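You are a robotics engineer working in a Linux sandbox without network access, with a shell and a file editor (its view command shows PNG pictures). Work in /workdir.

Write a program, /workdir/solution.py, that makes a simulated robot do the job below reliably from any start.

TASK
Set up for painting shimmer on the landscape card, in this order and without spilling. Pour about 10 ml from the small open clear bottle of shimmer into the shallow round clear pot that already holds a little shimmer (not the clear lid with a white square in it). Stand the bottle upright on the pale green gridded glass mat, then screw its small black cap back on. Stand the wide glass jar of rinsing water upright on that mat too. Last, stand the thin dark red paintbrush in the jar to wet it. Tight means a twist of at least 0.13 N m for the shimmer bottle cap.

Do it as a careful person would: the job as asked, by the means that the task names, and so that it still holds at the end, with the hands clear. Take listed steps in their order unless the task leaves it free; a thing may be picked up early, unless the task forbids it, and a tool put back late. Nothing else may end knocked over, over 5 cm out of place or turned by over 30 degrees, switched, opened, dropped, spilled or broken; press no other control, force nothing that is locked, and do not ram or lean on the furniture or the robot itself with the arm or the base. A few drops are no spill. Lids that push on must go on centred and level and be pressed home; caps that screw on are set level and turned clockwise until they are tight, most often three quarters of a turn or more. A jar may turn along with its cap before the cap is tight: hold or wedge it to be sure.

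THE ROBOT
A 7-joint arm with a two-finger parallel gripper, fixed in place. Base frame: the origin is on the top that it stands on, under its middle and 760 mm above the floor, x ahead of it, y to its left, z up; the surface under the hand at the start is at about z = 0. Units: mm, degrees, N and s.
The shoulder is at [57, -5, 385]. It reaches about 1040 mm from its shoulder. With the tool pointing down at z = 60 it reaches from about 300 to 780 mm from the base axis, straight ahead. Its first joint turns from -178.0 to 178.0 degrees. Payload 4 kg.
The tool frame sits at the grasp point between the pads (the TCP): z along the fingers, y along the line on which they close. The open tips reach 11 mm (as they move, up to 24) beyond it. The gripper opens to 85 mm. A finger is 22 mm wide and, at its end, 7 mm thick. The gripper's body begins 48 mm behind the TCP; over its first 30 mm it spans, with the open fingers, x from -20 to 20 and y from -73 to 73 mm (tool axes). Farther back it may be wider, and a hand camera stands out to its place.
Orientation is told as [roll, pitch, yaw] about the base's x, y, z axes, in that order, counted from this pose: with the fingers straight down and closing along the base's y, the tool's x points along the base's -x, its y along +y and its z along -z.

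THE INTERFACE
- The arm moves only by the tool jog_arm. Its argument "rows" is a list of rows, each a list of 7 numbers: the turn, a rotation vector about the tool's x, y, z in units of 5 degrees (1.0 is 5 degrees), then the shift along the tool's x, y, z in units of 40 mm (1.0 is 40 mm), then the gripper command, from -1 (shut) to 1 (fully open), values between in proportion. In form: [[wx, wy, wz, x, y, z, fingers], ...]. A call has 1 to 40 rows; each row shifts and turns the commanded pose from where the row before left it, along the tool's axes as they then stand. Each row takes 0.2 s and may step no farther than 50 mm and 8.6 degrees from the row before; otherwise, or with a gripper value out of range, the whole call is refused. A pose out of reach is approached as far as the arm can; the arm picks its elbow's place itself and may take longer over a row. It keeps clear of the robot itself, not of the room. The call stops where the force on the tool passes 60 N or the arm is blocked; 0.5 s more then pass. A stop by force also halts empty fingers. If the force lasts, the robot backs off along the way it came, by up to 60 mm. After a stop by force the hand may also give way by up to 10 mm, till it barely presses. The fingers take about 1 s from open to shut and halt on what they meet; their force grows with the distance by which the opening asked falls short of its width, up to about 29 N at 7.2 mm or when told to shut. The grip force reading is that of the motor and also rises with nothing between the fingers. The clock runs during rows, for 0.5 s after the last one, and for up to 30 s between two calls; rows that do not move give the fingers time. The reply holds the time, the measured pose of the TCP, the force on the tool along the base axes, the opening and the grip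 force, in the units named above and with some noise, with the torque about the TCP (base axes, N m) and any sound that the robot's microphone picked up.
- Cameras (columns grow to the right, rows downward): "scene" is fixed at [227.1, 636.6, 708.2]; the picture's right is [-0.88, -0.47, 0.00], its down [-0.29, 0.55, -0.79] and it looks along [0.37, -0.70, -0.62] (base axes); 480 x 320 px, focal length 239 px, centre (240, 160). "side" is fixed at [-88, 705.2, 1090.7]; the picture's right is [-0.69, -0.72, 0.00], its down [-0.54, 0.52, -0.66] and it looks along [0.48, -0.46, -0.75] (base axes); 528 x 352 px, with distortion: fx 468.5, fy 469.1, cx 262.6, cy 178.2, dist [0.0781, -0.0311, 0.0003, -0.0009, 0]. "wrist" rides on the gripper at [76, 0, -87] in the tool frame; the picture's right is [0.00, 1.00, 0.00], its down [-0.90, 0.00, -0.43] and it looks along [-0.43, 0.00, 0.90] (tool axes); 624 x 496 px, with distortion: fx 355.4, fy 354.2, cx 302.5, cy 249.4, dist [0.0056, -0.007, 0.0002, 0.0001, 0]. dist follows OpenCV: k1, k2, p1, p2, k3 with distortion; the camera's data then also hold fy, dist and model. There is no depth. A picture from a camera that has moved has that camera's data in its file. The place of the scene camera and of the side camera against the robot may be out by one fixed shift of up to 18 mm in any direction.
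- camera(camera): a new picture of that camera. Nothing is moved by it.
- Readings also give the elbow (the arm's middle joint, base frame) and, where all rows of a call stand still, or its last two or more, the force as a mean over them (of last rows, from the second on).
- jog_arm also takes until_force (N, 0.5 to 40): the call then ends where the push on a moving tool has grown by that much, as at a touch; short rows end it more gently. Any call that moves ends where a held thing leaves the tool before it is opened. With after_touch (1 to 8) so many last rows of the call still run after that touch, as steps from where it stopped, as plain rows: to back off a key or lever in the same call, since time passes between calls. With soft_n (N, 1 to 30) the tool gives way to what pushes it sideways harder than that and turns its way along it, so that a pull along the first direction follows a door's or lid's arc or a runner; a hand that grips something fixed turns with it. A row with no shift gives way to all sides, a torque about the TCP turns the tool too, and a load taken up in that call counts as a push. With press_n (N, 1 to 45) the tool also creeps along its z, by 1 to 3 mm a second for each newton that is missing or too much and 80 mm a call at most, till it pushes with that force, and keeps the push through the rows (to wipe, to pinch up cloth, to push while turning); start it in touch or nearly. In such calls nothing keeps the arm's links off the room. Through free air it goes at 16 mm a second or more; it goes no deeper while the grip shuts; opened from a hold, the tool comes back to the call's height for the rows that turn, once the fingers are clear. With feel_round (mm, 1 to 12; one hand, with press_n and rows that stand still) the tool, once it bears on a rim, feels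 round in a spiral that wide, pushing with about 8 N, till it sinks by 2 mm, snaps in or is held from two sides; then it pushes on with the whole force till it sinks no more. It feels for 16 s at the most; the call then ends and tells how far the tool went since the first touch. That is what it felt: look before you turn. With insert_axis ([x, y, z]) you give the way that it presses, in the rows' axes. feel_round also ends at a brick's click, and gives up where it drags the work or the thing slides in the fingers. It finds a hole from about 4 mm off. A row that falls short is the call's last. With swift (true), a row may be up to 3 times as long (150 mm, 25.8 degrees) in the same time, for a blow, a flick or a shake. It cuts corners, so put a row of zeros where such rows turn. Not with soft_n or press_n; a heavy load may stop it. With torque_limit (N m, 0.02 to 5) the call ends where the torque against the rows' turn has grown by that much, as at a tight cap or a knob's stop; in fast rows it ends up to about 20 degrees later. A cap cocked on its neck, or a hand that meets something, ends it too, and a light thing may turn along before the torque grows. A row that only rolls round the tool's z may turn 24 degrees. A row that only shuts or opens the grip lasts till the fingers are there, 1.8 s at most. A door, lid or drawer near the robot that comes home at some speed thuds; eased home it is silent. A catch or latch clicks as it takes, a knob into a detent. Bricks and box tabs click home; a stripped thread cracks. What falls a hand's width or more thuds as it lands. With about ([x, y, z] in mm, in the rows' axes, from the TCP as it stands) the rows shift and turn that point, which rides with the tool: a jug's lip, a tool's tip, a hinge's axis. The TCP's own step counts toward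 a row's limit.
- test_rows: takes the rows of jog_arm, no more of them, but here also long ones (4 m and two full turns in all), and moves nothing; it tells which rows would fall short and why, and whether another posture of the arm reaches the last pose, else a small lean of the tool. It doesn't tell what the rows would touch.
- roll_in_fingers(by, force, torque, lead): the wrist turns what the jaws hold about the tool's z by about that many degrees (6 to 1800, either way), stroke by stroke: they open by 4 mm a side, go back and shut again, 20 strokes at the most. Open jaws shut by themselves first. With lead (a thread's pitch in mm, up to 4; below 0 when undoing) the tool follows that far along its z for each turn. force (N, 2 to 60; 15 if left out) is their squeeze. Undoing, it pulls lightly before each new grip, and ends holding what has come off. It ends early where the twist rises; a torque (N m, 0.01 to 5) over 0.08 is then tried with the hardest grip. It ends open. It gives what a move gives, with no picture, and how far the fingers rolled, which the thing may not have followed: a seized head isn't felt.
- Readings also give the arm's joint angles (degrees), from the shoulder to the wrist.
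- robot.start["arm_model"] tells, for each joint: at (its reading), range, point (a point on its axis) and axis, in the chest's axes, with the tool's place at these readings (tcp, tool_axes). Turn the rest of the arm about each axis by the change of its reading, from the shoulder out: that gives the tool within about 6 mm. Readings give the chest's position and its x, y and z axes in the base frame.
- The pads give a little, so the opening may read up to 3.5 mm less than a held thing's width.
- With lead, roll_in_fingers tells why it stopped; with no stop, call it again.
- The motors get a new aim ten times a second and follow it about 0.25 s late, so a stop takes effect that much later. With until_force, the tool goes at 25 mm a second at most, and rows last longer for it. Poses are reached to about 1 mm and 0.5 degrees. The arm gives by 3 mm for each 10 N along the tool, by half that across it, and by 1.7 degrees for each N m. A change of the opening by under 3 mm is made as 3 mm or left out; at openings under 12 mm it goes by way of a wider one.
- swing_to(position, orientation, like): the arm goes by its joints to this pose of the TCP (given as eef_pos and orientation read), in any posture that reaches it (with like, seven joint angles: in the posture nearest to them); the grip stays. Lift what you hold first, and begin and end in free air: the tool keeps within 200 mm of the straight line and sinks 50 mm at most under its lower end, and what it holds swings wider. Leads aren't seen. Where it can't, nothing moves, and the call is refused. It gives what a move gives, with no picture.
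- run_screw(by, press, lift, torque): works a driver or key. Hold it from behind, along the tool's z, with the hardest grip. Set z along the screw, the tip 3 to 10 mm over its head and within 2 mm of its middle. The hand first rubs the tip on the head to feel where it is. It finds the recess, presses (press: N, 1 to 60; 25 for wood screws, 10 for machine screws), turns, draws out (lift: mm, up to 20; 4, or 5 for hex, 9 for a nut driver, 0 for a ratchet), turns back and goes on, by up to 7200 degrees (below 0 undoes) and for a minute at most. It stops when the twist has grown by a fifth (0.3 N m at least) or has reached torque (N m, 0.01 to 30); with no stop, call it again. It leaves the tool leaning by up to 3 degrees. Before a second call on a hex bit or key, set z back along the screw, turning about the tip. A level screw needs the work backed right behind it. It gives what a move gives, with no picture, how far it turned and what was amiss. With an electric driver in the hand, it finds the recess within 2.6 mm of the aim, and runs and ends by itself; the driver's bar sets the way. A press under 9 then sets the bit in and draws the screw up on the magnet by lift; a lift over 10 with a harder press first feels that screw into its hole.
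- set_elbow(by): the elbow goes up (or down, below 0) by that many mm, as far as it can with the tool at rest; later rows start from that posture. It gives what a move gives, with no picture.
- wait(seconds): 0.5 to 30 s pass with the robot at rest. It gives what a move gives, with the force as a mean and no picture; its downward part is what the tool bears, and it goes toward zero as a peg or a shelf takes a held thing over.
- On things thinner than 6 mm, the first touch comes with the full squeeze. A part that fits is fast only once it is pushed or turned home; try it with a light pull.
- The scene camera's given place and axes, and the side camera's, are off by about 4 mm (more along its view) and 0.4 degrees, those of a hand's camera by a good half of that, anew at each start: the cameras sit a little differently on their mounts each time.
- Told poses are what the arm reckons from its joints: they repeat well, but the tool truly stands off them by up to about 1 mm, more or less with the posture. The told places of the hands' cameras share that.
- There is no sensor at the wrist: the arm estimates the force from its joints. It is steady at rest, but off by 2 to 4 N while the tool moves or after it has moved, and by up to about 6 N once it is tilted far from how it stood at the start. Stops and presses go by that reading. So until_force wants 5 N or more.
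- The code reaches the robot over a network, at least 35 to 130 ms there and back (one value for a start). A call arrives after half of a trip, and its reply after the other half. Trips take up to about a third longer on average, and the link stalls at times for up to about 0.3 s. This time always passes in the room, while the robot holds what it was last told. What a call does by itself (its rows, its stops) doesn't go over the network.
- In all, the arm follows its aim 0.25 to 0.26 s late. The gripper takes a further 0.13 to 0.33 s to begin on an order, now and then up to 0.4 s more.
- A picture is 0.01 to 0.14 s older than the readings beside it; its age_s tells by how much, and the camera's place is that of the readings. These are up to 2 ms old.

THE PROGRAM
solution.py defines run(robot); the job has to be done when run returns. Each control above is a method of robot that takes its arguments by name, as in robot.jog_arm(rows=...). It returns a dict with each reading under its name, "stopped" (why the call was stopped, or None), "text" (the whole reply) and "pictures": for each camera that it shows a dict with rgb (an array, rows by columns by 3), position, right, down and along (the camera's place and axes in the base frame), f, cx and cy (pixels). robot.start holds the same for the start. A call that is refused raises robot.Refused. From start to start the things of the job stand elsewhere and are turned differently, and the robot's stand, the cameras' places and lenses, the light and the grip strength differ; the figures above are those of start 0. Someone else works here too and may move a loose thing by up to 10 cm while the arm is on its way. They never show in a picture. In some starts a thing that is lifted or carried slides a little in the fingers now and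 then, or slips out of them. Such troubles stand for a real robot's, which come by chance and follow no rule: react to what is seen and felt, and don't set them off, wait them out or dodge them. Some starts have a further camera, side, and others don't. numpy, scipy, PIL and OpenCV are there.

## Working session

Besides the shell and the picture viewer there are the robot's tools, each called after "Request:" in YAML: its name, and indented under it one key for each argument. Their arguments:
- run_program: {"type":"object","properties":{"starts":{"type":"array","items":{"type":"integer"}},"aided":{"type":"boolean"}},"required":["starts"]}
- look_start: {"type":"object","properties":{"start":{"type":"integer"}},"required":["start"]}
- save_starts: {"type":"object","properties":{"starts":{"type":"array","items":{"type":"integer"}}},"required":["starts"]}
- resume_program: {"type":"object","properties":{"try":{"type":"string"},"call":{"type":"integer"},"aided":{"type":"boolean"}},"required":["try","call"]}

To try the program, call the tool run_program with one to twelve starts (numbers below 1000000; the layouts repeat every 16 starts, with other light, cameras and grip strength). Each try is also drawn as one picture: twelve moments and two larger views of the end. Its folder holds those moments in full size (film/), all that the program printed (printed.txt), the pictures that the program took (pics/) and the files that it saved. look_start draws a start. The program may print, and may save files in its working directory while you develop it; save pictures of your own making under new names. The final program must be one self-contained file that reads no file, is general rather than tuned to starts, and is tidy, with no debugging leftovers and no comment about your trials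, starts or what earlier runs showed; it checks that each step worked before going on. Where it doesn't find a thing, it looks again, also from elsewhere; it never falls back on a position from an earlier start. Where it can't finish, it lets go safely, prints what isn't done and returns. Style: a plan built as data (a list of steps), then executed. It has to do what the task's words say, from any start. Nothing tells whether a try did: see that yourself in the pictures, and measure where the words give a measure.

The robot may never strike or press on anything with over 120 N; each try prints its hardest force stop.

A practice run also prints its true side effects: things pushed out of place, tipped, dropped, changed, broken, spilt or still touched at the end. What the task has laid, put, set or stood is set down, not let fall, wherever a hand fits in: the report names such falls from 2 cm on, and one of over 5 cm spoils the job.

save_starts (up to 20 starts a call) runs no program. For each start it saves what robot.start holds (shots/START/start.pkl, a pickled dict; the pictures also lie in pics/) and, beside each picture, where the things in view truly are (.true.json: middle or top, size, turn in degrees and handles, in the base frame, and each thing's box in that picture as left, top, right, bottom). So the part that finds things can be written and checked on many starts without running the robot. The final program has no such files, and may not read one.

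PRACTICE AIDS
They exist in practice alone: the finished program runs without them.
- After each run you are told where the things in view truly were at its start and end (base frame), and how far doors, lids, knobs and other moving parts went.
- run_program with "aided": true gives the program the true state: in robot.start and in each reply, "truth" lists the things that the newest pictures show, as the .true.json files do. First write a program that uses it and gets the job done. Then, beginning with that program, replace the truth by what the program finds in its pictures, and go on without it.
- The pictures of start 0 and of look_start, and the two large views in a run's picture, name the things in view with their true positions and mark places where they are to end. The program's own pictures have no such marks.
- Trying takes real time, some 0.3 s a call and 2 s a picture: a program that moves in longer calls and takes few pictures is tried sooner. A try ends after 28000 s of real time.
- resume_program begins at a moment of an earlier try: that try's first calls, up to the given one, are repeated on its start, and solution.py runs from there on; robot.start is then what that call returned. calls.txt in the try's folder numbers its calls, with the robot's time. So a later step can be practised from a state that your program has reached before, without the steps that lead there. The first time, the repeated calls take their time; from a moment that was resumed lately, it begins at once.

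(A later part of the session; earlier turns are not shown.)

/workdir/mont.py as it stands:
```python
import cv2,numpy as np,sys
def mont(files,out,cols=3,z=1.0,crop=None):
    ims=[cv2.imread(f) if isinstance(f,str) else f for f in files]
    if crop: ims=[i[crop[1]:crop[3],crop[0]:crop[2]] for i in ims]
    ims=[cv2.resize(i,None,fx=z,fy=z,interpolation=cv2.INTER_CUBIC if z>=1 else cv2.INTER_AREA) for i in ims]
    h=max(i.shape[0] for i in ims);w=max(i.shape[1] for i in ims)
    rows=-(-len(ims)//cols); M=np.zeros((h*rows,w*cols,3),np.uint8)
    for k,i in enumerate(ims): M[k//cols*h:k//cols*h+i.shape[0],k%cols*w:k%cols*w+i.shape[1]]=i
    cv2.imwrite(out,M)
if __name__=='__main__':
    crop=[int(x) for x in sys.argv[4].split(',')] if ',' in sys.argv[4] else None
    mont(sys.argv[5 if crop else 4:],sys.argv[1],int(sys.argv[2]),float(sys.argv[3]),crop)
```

```bash
cd /workdir && wc -l src/*.py aided.py dev.py t_lev.py && cat src/0_head.py src/a_geometry.py
```

```text
   10 src/0_head.py
  327 src/a_geometry.py
  151 src/b_shots.py
  128 src/c_desk.py
  100 src/d_pilot.py
  249 src/f_job.py
  169 src/g_steps.py
   53 aided.py
   67 dev.py
   28 t_lev.py
 1282 total
import functools
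import itertools
from dataclasses import dataclass

import cv2
import numpy as np
from scipy import ndimage, optimize
from scipy.spatial.transform import Rotation


# ---------------------------------------------------------------- geometry

UP = np.array([0.0, 0.0, 1.0])
FINGERS_DOWN = np.diag([-1.0, 1.0, -1.0])


class Trouble(Exception):
    """A step cannot be finished."""


class Setback(Trouble):
    """Something went amiss that a fresh attempt at the step may mend."""


def unit(v):
    return v / np.linalg.norm(v, axis=-1, keepdims=True)


def turn(vector):
    """Rotation matrix of a rotation vector in degrees."""
    return Rotation.from_rotvec(vector, degrees=True).as_matrix()


def along(heading):
    """Level unit vector(s) of a heading in degrees."""
    a = np.radians(heading)
    return np.stack([np.cos(a), np.sin(a), np.zeros_like(a)], -1)


def heading_of(v):
    return np.degrees(np.arctan2(v[1], v[0]))


def wrap(angle):
    return (angle + 180.0) % 360.0 - 180.0


def at_height(point, z):
    return np.array([point[0], point[1], z], float)


def apart(a, b):
    """Level distance between points."""
    return np.linalg.norm(np.asarray(a)[..., :2] - np.asarray(b)[..., :2], axis=-1)


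def frame(origin, axes=np.eye(3)):
    pose = np.eye(4)
    pose[:3, :3], pose[:3, 3] = axes, origin
    return pose


def shifted(pose, shift):
    return frame(pose[:3, 3] + shift, pose[:3, :3])


def backed(pose, distance):
    """The pose drawn back along the fingers."""
    return shifted(pose, -distance * pose[:3, 2])


def raised(pose, z):
    """The pose lifted to at least this height."""
    return shifted(pose, max(0.0, z - pose[2, 3]) * UP)


def placed(pose, points):
    return np.asarray(points) @ pose[:3, :3].T + pose[:3, 3]


def hand_pose(point, heading, lean=0.0):
    """Fingers lean from straight down towards the heading; the camera is on the heading's side."""
    ahead, a = along(heading), np.radians(lean)
    z = ahead * np.sin(a) - UP * np.cos(a)
    x = ahead * np.cos(a) + UP * np.sin(a)
    return frame(point, np.column_stack([x, np.cross(z, x), z]))


def change(start, stop):
    """The shift, and the rotation vector in degrees, from one pose to another."""
    spin = Rotation.from_matrix(stop[:3, :3] @ start[:3, :3].T).as_rotvec(degrees=True)
    return np.array([stop[:3, 3] - start[:3, 3], spin])


def between(start, stop, parts):
    """The pose(s) so far along from one pose to another."""
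    shift, spin = change(start, stop)
    parts = np.asarray(parts)[..., None]
    poses = np.zeros(parts.shape[:-1] + (4, 4)) + np.eye(4)
    poses[..., :3, :3], poses[..., :3, 3] = turn(parts * spin) @ start[:3, :3], start[:3, 3] + parts * shift
    return poses


def route(start, stops, step=40.0, swivel=8.0):
    """Evenly spaced poses from start (left out) through the stops."""
    legs = []
    for begin, end in zip([start, *stops], stops):
        distance, angle = np.linalg.norm(change(begin, end), axis=1)
        count = max(1, int(np.ceil(max(distance / step, angle / swivel))))
        legs.append(between(begin, end, np.arange(1, count + 1) / count))
    return np.concatenate(legs)


def fingertip(gap):
    """How far the tips reach beyond the TCP at this opening."""
    return float(np.interp(gap, [0, 20, 37, 60, 72, 85], [24, 24, 22.5, 19, 16, 11]))


def hand_boxes(gap):
    """The hand as boxes (x, y and z ranges) in the tool frame; the first four are the fingers."""
    tip, half = fingertip(gap), gap / 2
    boxes = [[(-11, 11), sorted((s * half, s * (half + 13))), (tip - 38, tip)] for s in (-1, 1)]
    boxes += [[(-16, 16), sorted((s * half, s * (half + 31))), (tip - 62, tip - 38)] for s in (-1, 1)]
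    wide = 61 + 0.15 * gap
    return np.array(boxes + [
        [(-20, 20), (-wide, wide), (-100, -48)],
        [(-36, 36), (-36, 36), (-320, -100)],
        [(-57, -33), (-17, 17), (-123, -85)],
        [(36, 98), (-15, 15), (-125, -84)],
        [(35, 81), (-48, 48), (-169, -139)],
    ], float)


@functools.lru_cache(maxsize=None)
def hand_points(gap):
    """Points on the surface of the hand, in the tool frame."""
    points = []
    for box in hand_boxes(gap):
        spacing = 7 if box[2, 1] > -80 else 16
        ticks = [np.linspace(lo, hi, int((hi - lo) // spacing) + 2) for lo, hi in box]
        grid = np.stack(np.meshgrid(*ticks), -1).reshape(-1, 3)
        points.append(grid[((grid == box[:, 0]) | (grid == box[:, 1])).any(1)])
    return np.concatenate(points)


# ---------------------------------------------------------------- the arm

JOINT_STIFFNESS, LINK_RADIUS, CEILING = 1e6, 55.0, 510.0


class Chain:
    """Kinematics for many postures at once. Like the arm, it follows a path with the least joint motion."""

    def __init__(self, start):
        model = start["arm_model"]
        chest = frame(start["chest position"], np.array(start["chest axes"]).T)
        self.zero = np.array(model["at"])
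        self.limits = np.array(model["range"])
        self.points = placed(chest, model["point"])
        self.axes = unit(np.array(model["axis"]) @ chest[:3, :3].T)
        self.tool = chest @ frame(model["tcp"], np.array(model["tool_axes"]).T)
        self.foot = at_height(self.points[0], 0.0)
        self.lane = None

    def headroom(self, points):
        """Room above these points. Off the lane that leads from the robot to its work, a lamp may hang low."""
        if self.lane is None:
            return np.full(points.shape[:-1], np.inf)
        nearest = self.foot + np.clip((points - self.foot) @ self.lane / (self.lane @ self.lane), 0, 1)[..., None] * self.lane
        return CEILING + 2 * np.maximum(380 - apart(points, nearest), 0) - points[..., 2]

    def forward(self, q):
        """Tool axes, TCP, and each joint's point and axis."""
        angles = np.radians(q - self.zero)
        spin, shift = np.tile(np.eye(3), (len(q), 1, 1)), np.zeros((len(q), 3))
        points, axes = [], []
        for point, axis, a in zip(self.points, self.axes, angles.T[:, :, None, None]):
            points.append(spin @ point + shift)
            axes.append(spin @ axis)
            cross = np.cross(np.eye(3), axis)
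            spin = spin @ (np.eye(3) + np.sin(a) * cross + (1 - np.cos(a)) * (cross @ cross))
            shift = points[-1] - spin @ point
        return spin @ self.tool[:3, :3], spin @ self.tool[:3, 3] + shift, np.stack(points, 1), np.stack(axes, 1)

    def step(self, q, goal):
        """One Newton step towards the goal: new postures, the miss before it in mm, and the joints' points."""
        spin, tcp, points, axes = self.forward(q)
        twist = Rotation.from_matrix(goal[:3, :3] @ spin.transpose(0, 2, 1)).as_rotvec()
        error = np.hstack([goal[:3, 3] - tcp, 300 * twist])
        jac = np.concatenate([np.cross(axes, tcp[:, None] - points), 300 * axes], 2)
        move = jac @ np.linalg.solve(jac.transpose(0, 2, 1) @ jac + 25 * np.eye(6), error[..., None])
        move = np.degrees(move[..., 0])
        move *= np.minimum(1, 30 / (np.abs(move).max(1, keepdims=True) + 1e-9))
        return q + move, np.linalg.norm(error, axis=1), points

    def give(self, q):
        """The shift and the rotation vector (degrees) by which the tool yields to a newton from below."""
        _, tcp, points, axes = self.forward(q[None])
        levers = np.cross(axes[0], tcp[0] - points[0])
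        angles = levers[:, 2] / JOINT_STIFFNESS
        return np.array([angles @ levers, np.degrees(angles @ axes[0])])

    def room(self, q, points):
        """Degrees to spare before a joint's end, a singular posture, or a forearm that is too low or too high."""
        ends = (np.minimum(q - self.limits[:, 0], self.limits[:, 1] - q) * [1, 1, 1, 2.5, 1, 1, 1]).min(1)
        forearm = np.linspace(points[:, 3], points[:, 5], 4)
        height = np.minimum(points[:, 3, 2] - 230, self.headroom(forearm).min(0) - LINK_RADIUS + 30)
        return np.min([ends, np.abs(q[:, 5]) - 12, q[:, 3] - 10, q[:, 1] - 2, height / 4], 0)

    def postures(self, pose):
        """Postures that reach the pose, with the elbow swung to either side and the wrist either way round."""
        bearing = heading_of(pose[:3, 3] - self.foot)
        q = np.array([[bearing + 0.42 * swing, 35 + 0.3 * abs(swing), swing, 85, 0, 60, 0]
                      for swing in np.arange(-105.0, 106.0, 15.0)])
        spin, _, _, axes = self.forward(q)
        forearm, want = -axes[:, 4], pose[:3, 2]
        hinge = np.cross(forearm, want)
        q[:, 4] += np.degrees(np.arctan2((np.cross(axes[:, 5], hinge) * axes[:, 4]).sum(1), (axes[:, 5] * hinge).sum(1)))
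        q[:, 5] = np.degrees(np.arccos(np.clip(forearm @ want, -1, 1)))
        spin, _, _, axes = self.forward(q)
        q[:, 6] += np.degrees(np.arctan2((np.cross(spin[:, :, 0], pose[:3, 0]) * axes[:, 6]).sum(1), spin[:, :, 0] @ pose[:3, 0]))
        for _ in range(14):
            q, miss, _ = self.step(q, pose)
        q = q[miss < 1]
        return wrap(np.vstack([q, q * [1, 1, 1, 1, 1, -1, 1] + [0, 0, 0, 0, 180, 0, 180]]))

    def follow(self, q, path, need=0.0):
        """Where each posture ends up along the path, and the least room that it has on the way."""
        q, room = np.array(q, float), np.full(len(q), np.inf)
        for goal in path:
            live = room > need
            if not live.any():
                break
            near, _, _ = self.step(q[live], goal)
            near, miss, points = self.step(near, goal)
            smooth = (miss < 15) & (np.abs(near - q[live]).max(1) < 30)
            room[live] = np.minimum(room[live], np.where(smooth, self.room(near, points), -90))
            q[live] = near
        return q, room


class Arm:
    """The robot's controls, in terms of tool poses in the base frame. Rows count from `aim`, the commanded pose."""

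    def __init__(self, robot):
        self.robot = robot
        self.reading = robot.start
        self.chain = Chain(robot.start)
        self.opening = robot.start["finger_gap"]
        self.aim, self.bearing_down = self.pose, 0.0

    @property
    def pose(self):
        axes = Rotation.from_euler("xyz", self.reading["orientation"], degrees=True).as_matrix()
        return frame(self.reading["eef_pos"], axes @ FINGERS_DOWN)

    @property
    def joints(self):
        return np.array(self.reading["joint angles"])

    @property
    def gap(self):
        return self.reading["finger_gap"]

    @property
    def fingers(self):
        return float(np.clip(self.opening / 42.5 - 1, -1, 1))

    def rows(self, path):
        rows, last = [], self.aim
        for pose in path:
            shift, spin = change(last, pose) @ last[:3, :3]
            rows.append([*(spin / 5).tolist(), *(shift / 40).tolist(), self.fingers])
            last = pose
        return rows

    def jog(self, path, **options):
        """Runs a path; gives the reason if it was stopped."""
        for first in range(0, len(path), 40):
            part = path[first:first + 40]
            self.reading = self.robot.jog_arm(rows=self.rows(part), **options)
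            arrived = not self.reading["stopped"] and self.off(part[-1])[0] < 4 and self.off(part[-1])[1] < 3
            self.aim = between(part[-1], self.pose, 0.25) if arrived else self.pose
            if not arrived:
                break
        return self.reading["stopped"]

    def off(self, pose):
        """Distance and angle from the tool to a pose."""
        return np.linalg.norm(change(self.pose, pose), axis=1)

    def move(self, *stops, step=40.0, swivel=8.0):
        """Moves through free air and checks that the tool arrived."""
        stopped = self.jog(route(self.aim, stops, step, swivel))
        distance, angle = self.off(stops[-1])
        if stopped or distance > 6 or angle > 4:
            raise Setback(f"the arm did not get through ({stopped or 'out of reach'})")

    def settle(self, pose):
        """Trims the last fraction of a millimetre."""
        for _ in range(3):
            distance, angle = self.off(pose)
            if distance < 0.45 and angle < 0.5:
                break
            self.move(pose)

    def feel(self, pose, force=6.0):
        """Goes slowly towards a pose; tells whether it met something on the way."""
        return bool(self.jog(route(self.aim, [pose], 3.0), until_force=force))

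    def press(self, force, twist=0.0, rate=6.0):
        """Bears down with a force, making up for the arm's sideways give, and then twists clockwise."""
        shift, spin = (self.bearing_down - force) * self.chain.give(self.joints) * [1, 1, 0] @ self.pose[:3, :3]
        fingers, strokes = self.fingers, int(np.ceil(twist / rate))
        rows = 2 * [[*(spin / 10).tolist(), *(shift / 80).tolist(), fingers]] + 4 * [[0, 0, 0, 0, 0, 0, fingers]]
        rows += strokes * [[0, 0, twist / max(strokes, 1) / 5, 0, 0, 0, fingers]]
        self.reading = self.robot.jog_arm(rows=rows, press_n=force)
        self.aim, self.bearing_down = self.pose, force
        return self.reading["stopped"]

    def swing(self, pose, posture):
        """Changes to another posture; tells whether the robot found a way."""
        angles = Rotation.from_matrix(pose[:3, :3] @ FINGERS_DOWN).as_euler("xyz", degrees=True)
        try:
            self.reading = self.robot.swing_to(position=pose[:3, 3].tolist(), orientation=angles.tolist(),
                                               like=posture.tolist())
        except self.robot.Refused:
            return False
        self.aim = between(pose, self.pose, 0.5) if self.off(pose)[0] < 4 else self.pose
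        return True

    def grip(self, opening):
        self.opening = opening
        self.jog([self.aim])

    def wait(self, seconds):
        self.reading = self.robot.wait(seconds=seconds)
```

```bash
cd /workdir && cat src/b_shots.py src/c_desk.py
```

```text
# ---------------------------------------------------------------- pictures

MAT_SIDE, MAT_TOP = 356.0, 5.0
LENS = np.array([76.0, 0.0, -87.0])
LENS_TILT = 25.4


def lattice(centre, half, cell, z=0.0):
    """A level square grid of points; rows run along y and columns along x."""
    ticks = cell * np.arange(-round(half / cell), round(half / cell) + 1)
    x, y = np.meshgrid(centre[0] + ticks, centre[1] + ticks)
    return np.dstack([x, y, np.full_like(x, z)])


def blurred(image, sigma):
    return cv2.GaussianBlur(np.asarray(image, np.float32), (0, 0), sigma)


def disc(radius):
    return cv2.getStructuringElement(cv2.MORPH_ELLIPSE, (2 * round(radius) + 1,) * 2)


class Shot:
    """A picture with its camera. `tones` holds log brightness, green over red, and green over blue."""

    def __init__(self, picture, tool=None, gap=None):
        self.rgb = np.ascontiguousarray(picture["rgb"])
        self.told = frame(picture["position"], np.column_stack([picture[k] for k in ("right", "down", "along")]))
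        self.camera, self.tool = self.told, tool
        self.focal = np.array([picture["f"], picture.get("fy", picture["f"])])
        self.middle = np.array([picture["cx"], picture["cy"]])
        self.dist = np.array(picture.get("dist", np.zeros(5)), float)
        red, green, blue = np.log(self.rgb.astype(np.float32) + 6).transpose(2, 0, 1)
        self.tones = np.dstack([(red + green + blue) / 3, green - red, green - blue])
        self.clear = np.ones(self.rgb.shape[:2], np.uint8)
        if tool is not None:
            for box in hand_boxes(gap)[:5]:
                self.hide(placed(tool, np.stack(np.meshgrid(*(box + [-3, 3])), -1).reshape(-1, 3)))

    @property
    def eye(self):
        return self.camera[:3, 3]

    def hide(self, points):
        """Leaves out the part of the picture that these points enclose."""
        seen = (points - self.eye) @ self.camera[:3, :3]
        pixels = seen[:, :2] / np.maximum(seen[:, 2:], 2.0) * self.focal + self.middle
        cv2.fillConvexPoly(self.clear, cv2.convexHull(pixels.astype(np.int32)), 0)

    def sight(self, pixel):
        """The line of sight through a pixel, in the camera's axes."""
        bent = (np.asarray(pixel) - self.middle) / self.focal
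        return unit(np.r_[cv2.undistortPoints(bent.reshape(1, 1, 2), np.eye(3), self.dist).ravel(), 1.0])

    def project(self, points):
        seen = (points - self.eye) @ self.camera[:3, :3]
        x, y = np.moveaxis(seen[..., :2] / np.maximum(seen[..., 2:], 1e-3), -1, 0)
        rr = np.minimum(x * x + y * y, 3.0)
        k1, k2, p1, p2, k3 = self.dist
        gain = 1 + rr * (k1 + rr * (k2 + rr * k3))
        bent = np.stack([x * gain + 2 * p1 * x * y + p2 * (rr + 2 * x * x),
                         y * gain + 2 * p2 * x * y + p1 * (rr + 2 * y * y)], -1)
        return np.where((rr < 3.0)[..., None], bent * self.focal + self.middle, -99.0)

    def sample(self, points, image=None):
        """The tones (or another image) at a 2D array of points, and which of them are in view."""
        pixels = self.project(points).astype(np.float32)
        values = cv2.remap(self.tones if image is None else image, pixels, None, cv2.INTER_LINEAR,
                           borderMode=cv2.BORDER_REPLICATE)
        return values, cv2.remap(self.clear, pixels, None, cv2.INTER_NEAREST) > 0


@dataclass
class Mat:
    centre: np.ndarray
    heading: float

    def inside(self, points):
        """How far points lie within the mat's outline (below 0 outside)."""
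        local = (np.asarray(points) - self.centre) @ turn(self.heading * UP)
        return MAT_SIDE / 2 - np.abs(local[..., :2]).max(-1)

    def floor(self, point):
        """Height of the surface under a point."""
        return MAT_TOP if self.inside(point) > 0 else 0.0


def find_mat(shots, around, reach):
    """The pale square on the dark desk, or None."""
    cell = 5.0
    grid = lattice(around, reach, cell, MAT_TOP)
    slopes, count = np.zeros(grid.shape[:2] + (2,), np.float32), np.zeros(grid.shape[:2], np.float32)
    for shot in shots:
        tones, seen = shot.sample(grid)
        seen = cv2.erode(seen.astype(np.uint8), disc(3))
        slope = np.dstack(np.gradient(blurred(tones[..., 0], 2.0))[::-1])
        slopes += seen[..., None] * slope / (np.linalg.norm(slope, axis=2, keepdims=True) + 0.06)
        count += seen
    slopes /= np.maximum(count, 1)[..., None]
    half = int(0.72 * MAT_SIDE / cell)
    run = np.linspace(-0.45, 0.45, 64)[:, None] * MAT_SIDE
    best, found = 0.25, None
    for heading in np.arange(0.0, 90.0, 2.0):
        kernel = np.zeros((2 * half + 1, 2 * half + 1, 2), np.float32)
        for side in heading + np.arange(0, 360, 90):
            edge = np.rint((along(side) * MAT_SIDE / 2 + run * along(side + 90)) / cell).astype(int) + half
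            np.add.at(kernel, (edge[:, 1], edge[:, 0]), -along(side)[:2] / (4 * len(run)))
        score = sum(cv2.filter2D(slopes[..., k], -1, kernel[..., k], borderType=cv2.BORDER_CONSTANT) for k in (0, 1))
        if score.max() > best:
            best, found = score.max(), Mat(grid.reshape(-1, 3)[score.argmax()], heading)
    return found


def viewing_poses(target, azimuth, slant, distance):
    """The two hand poses that show the target, clear of the fingers, from this far off along this line of sight."""
    eye = target - distance * (along(azimuth) * np.sin(np.radians(slant)) - UP * np.cos(np.radians(slant)))
    poses = [hand_pose(eye, azimuth + 180, LENS_TILT / 2 - slant), hand_pose(eye, azimuth, LENS_TILT / 2 + slant)]
    return [pose @ frame(-LENS) for pose in poses]


def camera_mount(shots):
    """The correction to the wrist camera's told place that makes the sight lines to matched features meet."""
    sift = cv2.SIFT_create(1200, contrastThreshold=0.02, enable_precise_upscale=True)
    sights, looks = [], []
    for shot in shots:
        features, look = sift.detectAndCompute(cv2.cvtColor(shot.rgb, cv2.COLOR_RGB2GRAY), shot.clear)
        sights.append([shot.sight(feature.pt) for feature in features])
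        looks.append(look)
    matches = [(i, j, sights[i][best.queryIdx], sights[j][best.trainIdx])
               for i, j in itertools.combinations([k for k, seen in enumerate(sights) if len(seen) > 1], 2)
               if np.linalg.norm(shots[i].eye - shots[j].eye) > 60
               for best, second in cv2.BFMatcher().knnMatch(looks[i], looks[j], k=2)
               if best.distance < 0.7 * second.distance]
    if len(matches) < 30:
        return np.eye(4)
    first, second, first_sight, second_sight = map(np.array, zip(*matches))
    told = np.array([shot.told for shot in shots])

    def crossings(fix):
        cameras = told @ frame(fix[:3], turn(fix[3:]))
        a = np.einsum("nij,nj->ni", cameras[first, :3, :3], first_sight)
        b = np.einsum("nij,nj->ni", cameras[second, :3, :3], second_sight)
        base, normal = cameras[second, :3, 3] - cameras[first, :3, 3], np.cross(a, b)
        depth = (np.cross(base, b) * normal).sum(1) / (normal * normal).sum(1)
        return (base * unit(normal)).sum(1), cameras[first, 2, 3] + depth * a[:, 2]

    miss, height = crossings(np.zeros(6))
    sound = (np.abs(miss) < 15) & (height > -20) & (height < 100)
    fix = optimize.least_squares(lambda fix: np.r_[crossings(fix)[0][sound], fix[:3] / 2.5, fix[3:] / 0.25],
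                                 np.zeros(6), loss="soft_l1").x
    return frame(fix[:3], turn(fix[3:]))
# ---------------------------------------------------------------- the desk and what stands on it

CELL = 4.0
LOW, TALLEST = 24.0, 112.0
STAND = np.array([[-115.0, -150.0, 0.0], [125.0, 220.0, 105.0]])


@dataclass(eq=False)
class Round:
    """An upright round thing of the job. `foot` is the middle of its base; `taper` lists (height, radius) pairs."""
    name: str
    radius: float
    height: float
    taper: tuple = ()
    foot: np.ndarray = None
    heading: float = 0.0

    @property
    def pose(self):
        return frame(self.foot, turn(self.heading * UP))

    def radius_at(self, z):
        return np.interp(z, *zip((0, self.radius), *self.taper))

    def shell(self, margin=0.0):
        """Points on its surface, in its own frame."""
        ring = along(np.arange(0, 360, 15.0))
        return np.concatenate([(self.radius_at(z) + margin) * ring + z * UP for z in np.linspace(0, self.height + margin, 15)])

    def distance(self, points):
        return np.maximum(apart(points, self.foot) - self.radius, points[..., 2] - self.foot[2] - self.height)


@dataclass(eq=False)
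class Brush:
    """`foot` is its middle as it lies, and `heading` leads from the bristles to the end of the handle."""
    name: str
    radius: float
    length: float
    foot: np.ndarray = None
    heading: float = 0.0

    @property
    def pose(self):
        return frame(self.foot + self.radius * UP, turn(self.heading * UP))

    def shell(self, margin=0.0):
        line = np.linspace(-1, 1, 19)[:, None] * [self.length / 2 + margin, 0, 0]
        return np.concatenate([line + [0, side * (self.radius + margin), 0] for side in (-1, 1)])

    def distance(self, points):
        local = placed(np.linalg.inv(self.pose), points)
        local[..., 0] -= np.clip(local[..., 0], -self.length / 2, self.length / 2)
        return np.linalg.norm(local, axis=-1) - self.radius


class Desk:
    """The heights of what stands on the desk, and the desk's outline, beyond which there may be a wall."""

    def __init__(self, shots, mat, base):
        self.mat, self.base = mat, base
        self.grid = lattice(mat.centre, 680, CELL)
        self.inside = mat.inside(self.grid)
        views = [shot.sample(self.grid) for shot in shots]
        self.mat_tone, self.desk_tone = (np.median(np.concatenate([tones[seen & where] for tones, seen in views]), 0)
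                                         for where in (self.inside > 15, np.abs(self.inside + 80) < 60))
        self.views = []
        self.bare, self.seen = np.zeros((2, *self.inside.shape), bool)
        self.depth = self.covered = self.heights = self.air = None

    def cell(self, points):
        return (np.asarray(points)[..., :2] - self.grid[0, 0, :2]) / CELL

    def index(self, points):
        """The rows and columns of the cells under these points."""
        return tuple(np.moveaxis(np.clip(np.rint(self.cell(points)).astype(int), 0, len(self.grid) - 1), -1, 0)[::-1])

    def lookup(self, layer, points):
        return layer[self.index(points)]

    def add(self, shot, things):
        """Notes where a picture shows the bare desk or mat, and what the things of the job hide in it."""
        tones, seen = shot.sample(self.grid, blurred(shot.tones, 1.5))
        from_desk, from_mat = tones - self.desk_tone, tones - self.mat_tone
        desk = (np.abs(from_desk[..., 1]) < 0.06) & (np.abs(from_desk[..., 2]) < 0.07)
        mat = (from_mat[..., 1] > -0.04) & (np.abs(from_mat[..., 2]) < 0.06)
        bare = ndimage.binary_opening(np.where(self.inside > -12, mat, desk) & seen, disc(1))
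        explained = np.zeros(bare.shape, np.uint8)
        for thing in things:
            shell = placed(thing.pose, thing.shell(5))
            shadow = shot.eye + (shell - shot.eye) * shot.eye[2] / (shot.eye[2] - shell[:, 2:])
            cv2.fillConvexPoly(explained, cv2.convexHull(np.rint(self.cell(shadow)).astype(np.int32)), 1)
        self.views.append((shot.eye, bare, seen & ~bare & (explained == 0)))
        self.bare |= bare
        self.seen |= seen

    def carve(self):
        """Maps the space that no picture sees through. Where it hides no bare ground, it counts as low."""
        parts, _ = ndimage.label(ndimage.binary_opening(self.bare, disc(2)) | (self.inside > -20))
        reach = (parts == parts[self.inside > 0][0]) | (apart(self.grid, self.base) < 400)
        top = cv2.fillConvexPoly(np.zeros(reach.shape, np.uint8), cv2.convexHull(np.argwhere(reach.T).astype(np.int32)), 1)
        self.depth = CELL * (ndimage.distance_transform_edt(top) - ndimage.distance_transform_edt(top == 0))
        self.covered = ~self.bare & (self.depth > 0) & (np.any([hidden for *_, hidden in self.views], 0) | ~self.seen)
        fringe = ndimage.binary_dilation(self.covered, disc(1))
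        kinds = [(bare + 2 * ndimage.binary_erosion(hidden & ~fringe, disc(1))).astype(np.uint8) for _, bare, hidden in self.views]
        levels = np.arange(0.0, TALLEST + 40, CELL)
        heights, standing = np.zeros(top.shape), self.covered.copy()
        for z in levels[levels <= TALLEST]:
            behind = []
            for (eye, _, _), kind in zip(self.views, kinds):
                scale, (x, y) = eye[2] / (eye[2] - z), self.cell(eye)
                stretch = np.array([[scale, 0, x * (1 - scale)], [0, scale, y * (1 - scale)]])
                behind.append(cv2.warpAffine(kind, stretch, kind.shape, flags=cv2.INTER_NEAREST | cv2.WARP_INVERSE_MAP))
            behind = np.array(behind)
            standing &= ~(behind == 1).any(0)
            heights[standing & ((behind == 2).any(0) | ((z <= LOW) & (self.inside < -12)))] = z
        self.heights = ndimage.grey_opening(heights, 2)
        self.air = CELL * ndimage.distance_transform_edt(self.heights[..., None] < np.maximum(levels, 1)) - CELL / 2

    def clearance(self, points, things):
        """How near each row of points comes to the wall, the robot's stand, the clutter and the things."""
        z = points[..., 2]
        gaps = np.min([self.lookup(self.depth, points) - 4 - np.maximum(z - 60, 0) / 4,
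                       np.maximum(STAND[0] - points, points - STAND[1]).max(-1), apart(points, self.base) - 110], 0)
        low = z < TALLEST + 36
        air = self.air[(*self.index(points[low]), np.maximum(z[low] / CELL, 0).astype(int))]
        gaps[low] = np.min([gaps[low], air, *(thing.distance(points[low]) for thing in things)], 0)
        return np.minimum(gaps.min(-1), 40.0)
```

```bash
cd /workdir && cat src/d_pilot.py src/f_job.py
```

```text
# ---------------------------------------------------------------- getting about

CRUISE = 170.0
WRIST_TO_TCP = 310.0
ROOM, MARGIN = 8.0, 4.0


class Pilot:
    """Takes the hand from place to place, changing the arm's posture in free air where that is needed."""

    def __init__(self, arm, things):
        self.arm, self.chain, self.things = arm, arm.chain, things
        self.desk = None

    @property
    def bearing(self):
        return heading_of(self.arm.pose[:3, 3] - self.chain.foot if self.chain.lane is None else self.chain.lane)

    def clearance(self, poses, gap, without=None, load=None):
        """How near the hand, with the points of a load, comes to anything at each of these poses."""
        points = hand_points(round(gap)) if load is None else np.vstack([hand_points(round(gap)), load])
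        poses = np.asarray(poses)
        points = points @ poses[:, :3, :3].transpose(0, 2, 1) + poses[:, None, :3, 3]
        headroom = np.minimum(self.chain.headroom(points[:, ::9]).min(1), 40.0)
        if self.desk is None:
            return headroom
        others = [thing for thing in self.things if thing is not without and thing.foot is not None]
        return np.minimum(headroom, self.desk.clearance(points, others))

    def passable(self, path, gap, need, without=None, load=None):
        """Whether a path keeps this clearance, or gains it as it leaves a tight start."""
        clearance, places = self.clearance(path, gap, without, load), np.asarray(path)[:, :3, 3]
        gained = clearance[0] - CELL + np.linalg.norm(places - places[0], axis=1) / 8
        return bool((clearance >= np.minimum(need, gained)).all())

    def hub(self, pose):
        """The same attitude with the wrist drawn in and up, where the hand can swing freely."""
        out, reach = along(self.bearing), WRIST_TO_TCP * pose[:3, 2]
        wrist = self.chain.foot + (380 + 0.8 * max(0.0, -reach @ out)) * out + 560 * UP
        return frame(wrist + reach, pose[:3, :3])

    def over(self, pose):
        """A pose at cruising height from which to come down to this one, drawn back if a wall is near."""
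        choices = [raised(backed(pose, back), CRUISE) for back in (0, 40, 80)]
        return next((high for high in choices if self.clearance([high], 85) > 2 * MARGIN), pose)

    def way(self, goal, rate=None, direct=False):
        """A way to the goal as its stops and the postures, the best first, of which to take one first; or None.

        `rate` tells how much room postures at the goal have for what is to follow.
        """
        def rated(q, start, stops):
            path = route(start, stops)
            q, room = self.chain.follow(q, path, ROOM)
            live = room > ROOM
            if not live.any() or not self.passable([start, *path], 85, MARGIN):
                return np.zeros(len(q))
            if rate:
                room[live] = np.minimum(room[live], rate(q[live]))
            return room

        here, hub = self.arm.pose, self.hub(goal)
        stops = [self.over(here), self.over(goal), goal]
        if rated(self.arm.joints[None], here, stops)[0] > ROOM:
            return stops, []
        if direct:
            return None
        postures = self.chain.postures(hub)
        room = rated(postures, hub, stops[1:])
        merit = np.minimum(room, 25) - np.abs(postures - self.arm.joints).max(1) / 60 - np.abs(postures[:, 2]) / 25
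        postures = [postures[k] for k in np.argsort(-merit) if room[k] > ROOM]
        return (stops[1:], postures) if postures else None

    def take(self, way):
        stops, postures = way
        if postures:
            self.change_posture(self.hub(stops[-1]), postures)
        self.arm.move(*stops)

    def change_posture(self, hub, postures):
        """Draws the hand in and swings to one of the postures, by way of a plain one if no direct way is found."""
        arm = self.arm
        arm.jog(route(arm.aim, [self.over(arm.pose), self.hub(arm.pose)]))
        plain = self.hub(hand_pose(np.zeros(3), self.bearing))
        detours = sorted(self.chain.postures(plain), key=lambda q: abs(q[2]))[:4]
        for detour in [None, *detours]:
            if (detour is None or arm.swing(plain, detour)) and any(arm.swing(hub, posture) for posture in postures[:5]):
                return
        raise Setback("the arm found no way to change its posture")

    def visit(self, goals, direct=False):
        """Goes to the first of these poses that can be reached, by preference without a change of posture."""
        goals = [goal for goal in goals if self.clearance([goal], 85) > 3 * MARGIN]
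        for plain in (True,) if direct else (True, False):
            for goal in goals:
                way = self.way(goal, direct=plain)
                if way:
                    self.take(way)
                    return True
        return False
# ---------------------------------------------------------------- handling

STANDOFF = 85.0
LIFTS = (20.0, 36.0, 55.0, 90.0, 130.0)


class Bench:
    """The robot at the desk: it looks for things, takes them up and sets them down."""

    def __init__(self, robot):
        self.robot, self.arm = robot, Arm(robot)
        self.bottle = Round("shimmer bottle", 18.5, 74.0, ((51.5, 18.5), (61.5, 9.2)))
        self.cap = Round("cap", 13.0, 14.0)
        self.pot = Round("shimmer pot", 33.0, 19.0)
        self.jar = Round("rinsing jar", 35.0, 74.0)
        self.brush = Brush("red paintbrush", 2.5, 178.0)
        self.pilot = Pilot(self.arm, [self.bottle, self.cap, self.pot, self.jar, self.brush])
        self.mount, self.desk = np.eye(4), None
        self.held, self.grasp = None, None

    def shoot(self):
        shot = Shot(self.robot.camera(camera="wrist")["pictures"]["wrist"], self.arm.pose, self.arm.gap)
        shot.camera = shot.told @ self.mount
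        return shot

    def views(self, sights):
        """Pictures along those of the lines of sight (target, azimuth, slant, distance) that the hand can take."""
        return [self.shoot() for sight in sights if self.pilot.visit(viewing_poses(*sight))]

    def survey(self):
        base = self.arm.chain.foot
        shots = [Shot(picture, *((self.arm.pose, self.arm.gap) if name == "wrist" else ()))
                 for name, picture in self.robot.start["pictures"].items()]
        mat = find_mat(shots, base, 900)
        if mat is None:
            mat = find_mat(self.views([(base + 520 * along(bearing), bearing, 15, 520) for bearing in (0, 35, 70, -35)]), base, 900)
        if mat is None:
            raise Trouble("the mat is not in sight")
        self.arm.chain.lane = at_height(mat.centre - base, 0.0)
        bearing = self.pilot.bearing
        sights = [(mat.centre, bearing + swing, slant, distance) for swing, slant, distance in ((-110, 20, 400), (0, 15, 300), (110, 20, 400))]
        around = [(mat.centre + 380 * along(azimuth), azimuth, 28, 480) for azimuth in bearing + np.arange(135, -181, -45)]
        shots = self.views(sights + [sight for sight in around if apart(sight[0], base) > 200])
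        self.mount = camera_mount(shots)
        for shot in shots:
            shot.camera = shot.told @ self.mount
        mat = find_mat(shots, mat.centre, 400)
        if mat is None:
            raise Trouble("the mat is not in sight")
        self.desk = Desk(shots, mat, base)
        for thing in self.pilot.things:
            self.spot(thing, shots, mat.centre, 600)
        self.chart(shots)
        self.pilot.desk = self.desk

    def chart(self, shots):
        for shot in shots:
            self.desk.add(shot, [thing for thing in self.pilot.things if thing.foot is not None])
        self.desk.carve()

    def close_views(self, thing):
        """Two slanting pictures of a tall thing, or a steep one of a low thing, from where the arm gets to easily."""
        target, tall = thing.foot + thing.radius * UP, isinstance(thing, Round) and thing.height > 50
        inward = heading_of(thing.foot - self.desk.mat.centre) if self.desk.mat.inside(thing.foot) < -20 else self.pilot.bearing
        shots, taken = [], []
        for direct, distance in ((True, 250), (False, 250), (False, 330)):
            for swing in (-50, 50, -25, 25, 0, -90, 90):
                if len(shots) <= tall and all(abs(swing - other) > 40 for other in taken):
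                    if self.pilot.visit(viewing_poses(target, inward + swing, 38 if tall else 18, distance), direct):
                        shots.append(self.shoot())
                        taken.append(swing)
        return shots

    def find(self, thing):
        """Looks closely at a thing where it was last seen, and farther afield if it is gone."""
        for _ in range(3):
            if thing.foot is not None:
                shots = self.close_views(thing)
                if self.spot(thing, shots, thing.foot, 30):
                    self.chart(shots if self.desk.mat.inside(thing.foot) < 0 else [])
                    return shots
            raise Trouble("search not written")
        raise Trouble(f"the {thing.name} is not in sight")

    def errands(self, thing, start, grasp, goals):
        """Ways to carry a thing, as low as is safe, to each goal (a list of its poses) that is clear.

        Each way is a list of tool poses: lifted, drawn back, above the goal, and then those of the goal.
        """
        load, gap = placed(grasp, thing.shell()), 2 * thing.radius
        lifted, behind = shifted(start, LIFTS[0] * UP), -along(heading_of(start[:3, 0]))

        def passable(*stops):
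            return self.pilot.passable([lifted, *route(lifted, stops, 20)], gap, 2.5 * MARGIN, thing, load)

        exits = [shifted(start, lift * UP + back * behind) for lift in LIFTS for back in (0, 70)]
        exits = [leave for leave in exits if passable(leave)]
        for goal in goals if exits else ():
            stops = [pose @ np.linalg.inv(grasp) for pose in goal]
            if self.pilot.clearance(route(stops[0], stops), gap, thing).min() >= MARGIN:
                ways = ([lifted, leave, raised(stops[0], leave[2, 3]), *stops] for leave in exits)
                yield from itertools.islice((way for way in ways if passable(*way[1:4])), 1)

    def fetch(self, thing, grips, opening, goals):
        """Takes hold of a thing with the first grip (in its own frame, with a heading) that serves one of the goals."""
        for _ in range(4):
            shots = self.find(thing)
            grip, way = self.plan_grip(thing, grips(), opening, goals)
            planned = thing.foot
            self.pilot.take(way)
            if not self.spot(thing, [self.shoot()], planned, 8):
                continue
            grip = thing.pose @ grip
            self.arm.grip(opening)
            self.arm.move(backed(grip, 25))
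            if self.arm.jog(route(self.arm.aim, [grip], 5), until_force=10):
                self.arm.move(backed(grip, STANDOFF))
                continue
            return shots, grip
        raise Trouble(f"the {thing.name} could not be taken")

    def shut_on(self, thing):
        self.arm.grip(0)
        self.held, self.grasp = thing, np.linalg.inv(self.arm.pose) @ thing.pose
        self.grasp[1, 3] = 0.0
        self.check_hold()

    def check_hold(self):
        if not self.held.radius < self.arm.gap < 2 * self.held.radius + 4:
            raise Setback(f"the {self.held.name} is not in the fingers")

    def plan_grip(self, thing, grips, opening, goals):
        chain = self.arm.chain
        for need in (3 * MARGIN, MARGIN, 0.0):
            for thing.heading, grip in grips:
                hand = thing.pose @ grip
                approach = route(backed(hand, STANDOFF), [hand], 12)
                if self.pilot.clearance(approach, opening, thing).min() < need or not len(chain.postures(hand)):
                    continue
                paths = [np.concatenate([approach[3::3], route(hand, stops)])
                         for stops in itertools.islice(self.errands(thing, hand, np.linalg.inv(grip), goals()), 12)]
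                way = paths and self.pilot.way(backed(hand, STANDOFF),
                                               lambda q: np.max([chain.follow(q, path, ROOM)[1] for path in paths], 0))
                if way:
                    return grip, way
        raise Trouble(f"there is no safe grip on the {thing.name}")

    def carry(self, goals):
        """Carries the held thing to the start of the first goal that the arm can work through; gives that goal."""
        start, options = self.arm.pose, []
        for stops in self.errands(self.held, start, self.grasp, goals):
            options.append((self.arm.chain.follow(self.arm.joints[None], route(start, stops), -5)[1][0], stops))
            if options[-1][0] > 1.5 * ROOM:
                break
        room, stops = max(options, key=lambda option: option[0], default=(-90, None))
        if room < -5:
            raise Setback(f"there is no safe way for the {self.held.name}")
        self.arm.move(stops[0], step=6)
        self.check_hold()
        self.arm.move(*stops[1:4], step=16, swivel=5)
        self.check_hold()
        return [stop @ self.grasp for stop in stops[3:]]

    def tool_for(self, pose):
        """The tool pose that puts the held thing at this pose."""
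        return pose @ np.linalg.inv(self.grasp)

    def places(self, thing, near):
        """Free spots on the mat for a round thing, the best first."""
        desk = self.desk
        cells = desk.grid[desk.inside > thing.radius + 10]
        busy = ndimage.binary_closing(ndimage.binary_opening(desk.covered & (desk.inside > 0), disc(2)), disc(4))
        others = [other for other in self.pilot.things if other is not thing and other.foot is not None]
        slack = np.min([desk.lookup(CELL * ndimage.distance_transform_edt(~busy), cells),
                        *(other.distance(at_level(cells, other.foot[2])) - 6 for other in others)], 0) - thing.radius
        merit = np.minimum(slack, 30) + np.minimum(desk.mat.inside(cells) - thing.radius, 25) - apart(cells, near) / 25
        merit -= np.maximum(np.abs(apart(cells, desk.base) - 500) - 100, 0) / 4
        for other in others:
            if other.name != "shimmer pot":
                merit -= np.maximum(thing.radius + 105 - apart(cells, other.foot), 0)
        merit[slack < 4] = -np.inf
        for _ in range(5):
            if np.isfinite(merit.max()):
                best = cells[merit.argmax()]
                merit[apart(cells, best) < 50] = -np.inf
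                yield at_height(best, MAT_TOP)

    def stands(self, thing, near):
        """Goals that stand a thing on the mat, turning it as little as will do."""
        for place in self.places(thing, near):
            for swing in (0, 30, -30, 60, -60, 100, -100):
                pose = frame(place, turn((thing.heading + swing) * UP))
                yield [shifted(pose, LIFTS[0] * UP), pose]

    def set_down(self, pose, opening):
        thing = self.held
        if not self.arm.feel(self.tool_for(shifted(pose, -6 * UP))):
            raise Setback(f"the {thing.name} did not meet the surface")
        self.check_hold()
        thing.foot = at_height((self.arm.pose @ self.grasp)[:3, 3], pose[2, 3])
        self.let_go(opening)

    def let_go(self, opening):
        self.arm.grip(opening)
        self.held = None
        self.arm.move(backed(self.arm.pose, STANDOFF), step=15)
        self.arm.grip(85)


def at_level(points, z):
    return np.column_stack([points[:, :2], np.full(len(points), z)])


def side_grips(thing, base, height, leans):
    """Leaning grips round an upright thing, from the robot's side first."""
    outward = heading_of(thing.foot - base)
    choices = sorted(itertools.product(range(-120, 121, 10), enumerate(leans)), key=lambda c: abs(c[0]) + 25 * c[1][0])
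    return [(outward + swing, hand_pose(height * UP, 0.0, lean)) for swing, (_, lean) in choices]


def cap_grips(cap, base):
    """Grips from above; the last ones lean inwards, for a cap close to the robot."""
    outward, point = heading_of(cap.foot - base), (fingertip(2 * cap.radius) + 2.5) * UP
    return ([(outward + swing, hand_pose(point, 0.0)) for swing in (0, 180, 60, -60, 120, -120)]
            + [(outward + swing, hand_pose(point + 0.12 * abs(lean) * UP, 0.0, lean))
               for swing, lean in ((180, 8), (0, -8), (180, 15), (0, -15))])


def brush_grips(brush, base):
    """Grips from above on the handle; the last ones lean inwards, for a brush close to the robot."""
    sideways = along(heading_of(brush.foot - base) + 90 - brush.heading)
    return [(brush.heading, frame([reach - brush.length / 2, 0, 0], turn(lean * sideways))
             @ hand_pose((fingertip(20) - brush.radius + 3) * UP, 0.0))
            for lean in (0, 5, 9) for reach in (118, 130, 108)]


def pouring_pose(bottle, pot, heading, tilt):
    """The bottle tilted towards a heading, with its lip over the pot and its side just clear of the rim."""
    pose = frame(pot.foot - 6 * along(heading), turn(heading * UP) @ turn([0, tilt, 0]))
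    pose = pose @ frame([-bottle.radius_at(bottle.height), 0, -bottle.height])
    shell = placed(pose, bottle.shell())
    under = pot.foot[2] + pot.height * (apart(shell, pot.foot) < pot.radius + 8)
    return shifted(pose, (np.max(under - shell[:, 2]) + 11) * UP)


def brush_pose(brush, jar, heading, lean, tip):
    """The brush with its bristles at `tip` (ahead, up) from the jar's foot, leaning towards the heading."""
    pose = frame(jar.foot + tip[0] * along(heading) + tip[1] * UP, turn(heading * UP) @ turn([0, lean - 90, 0]))
    return pose @ frame([brush.length / 2, 0, 0])
```

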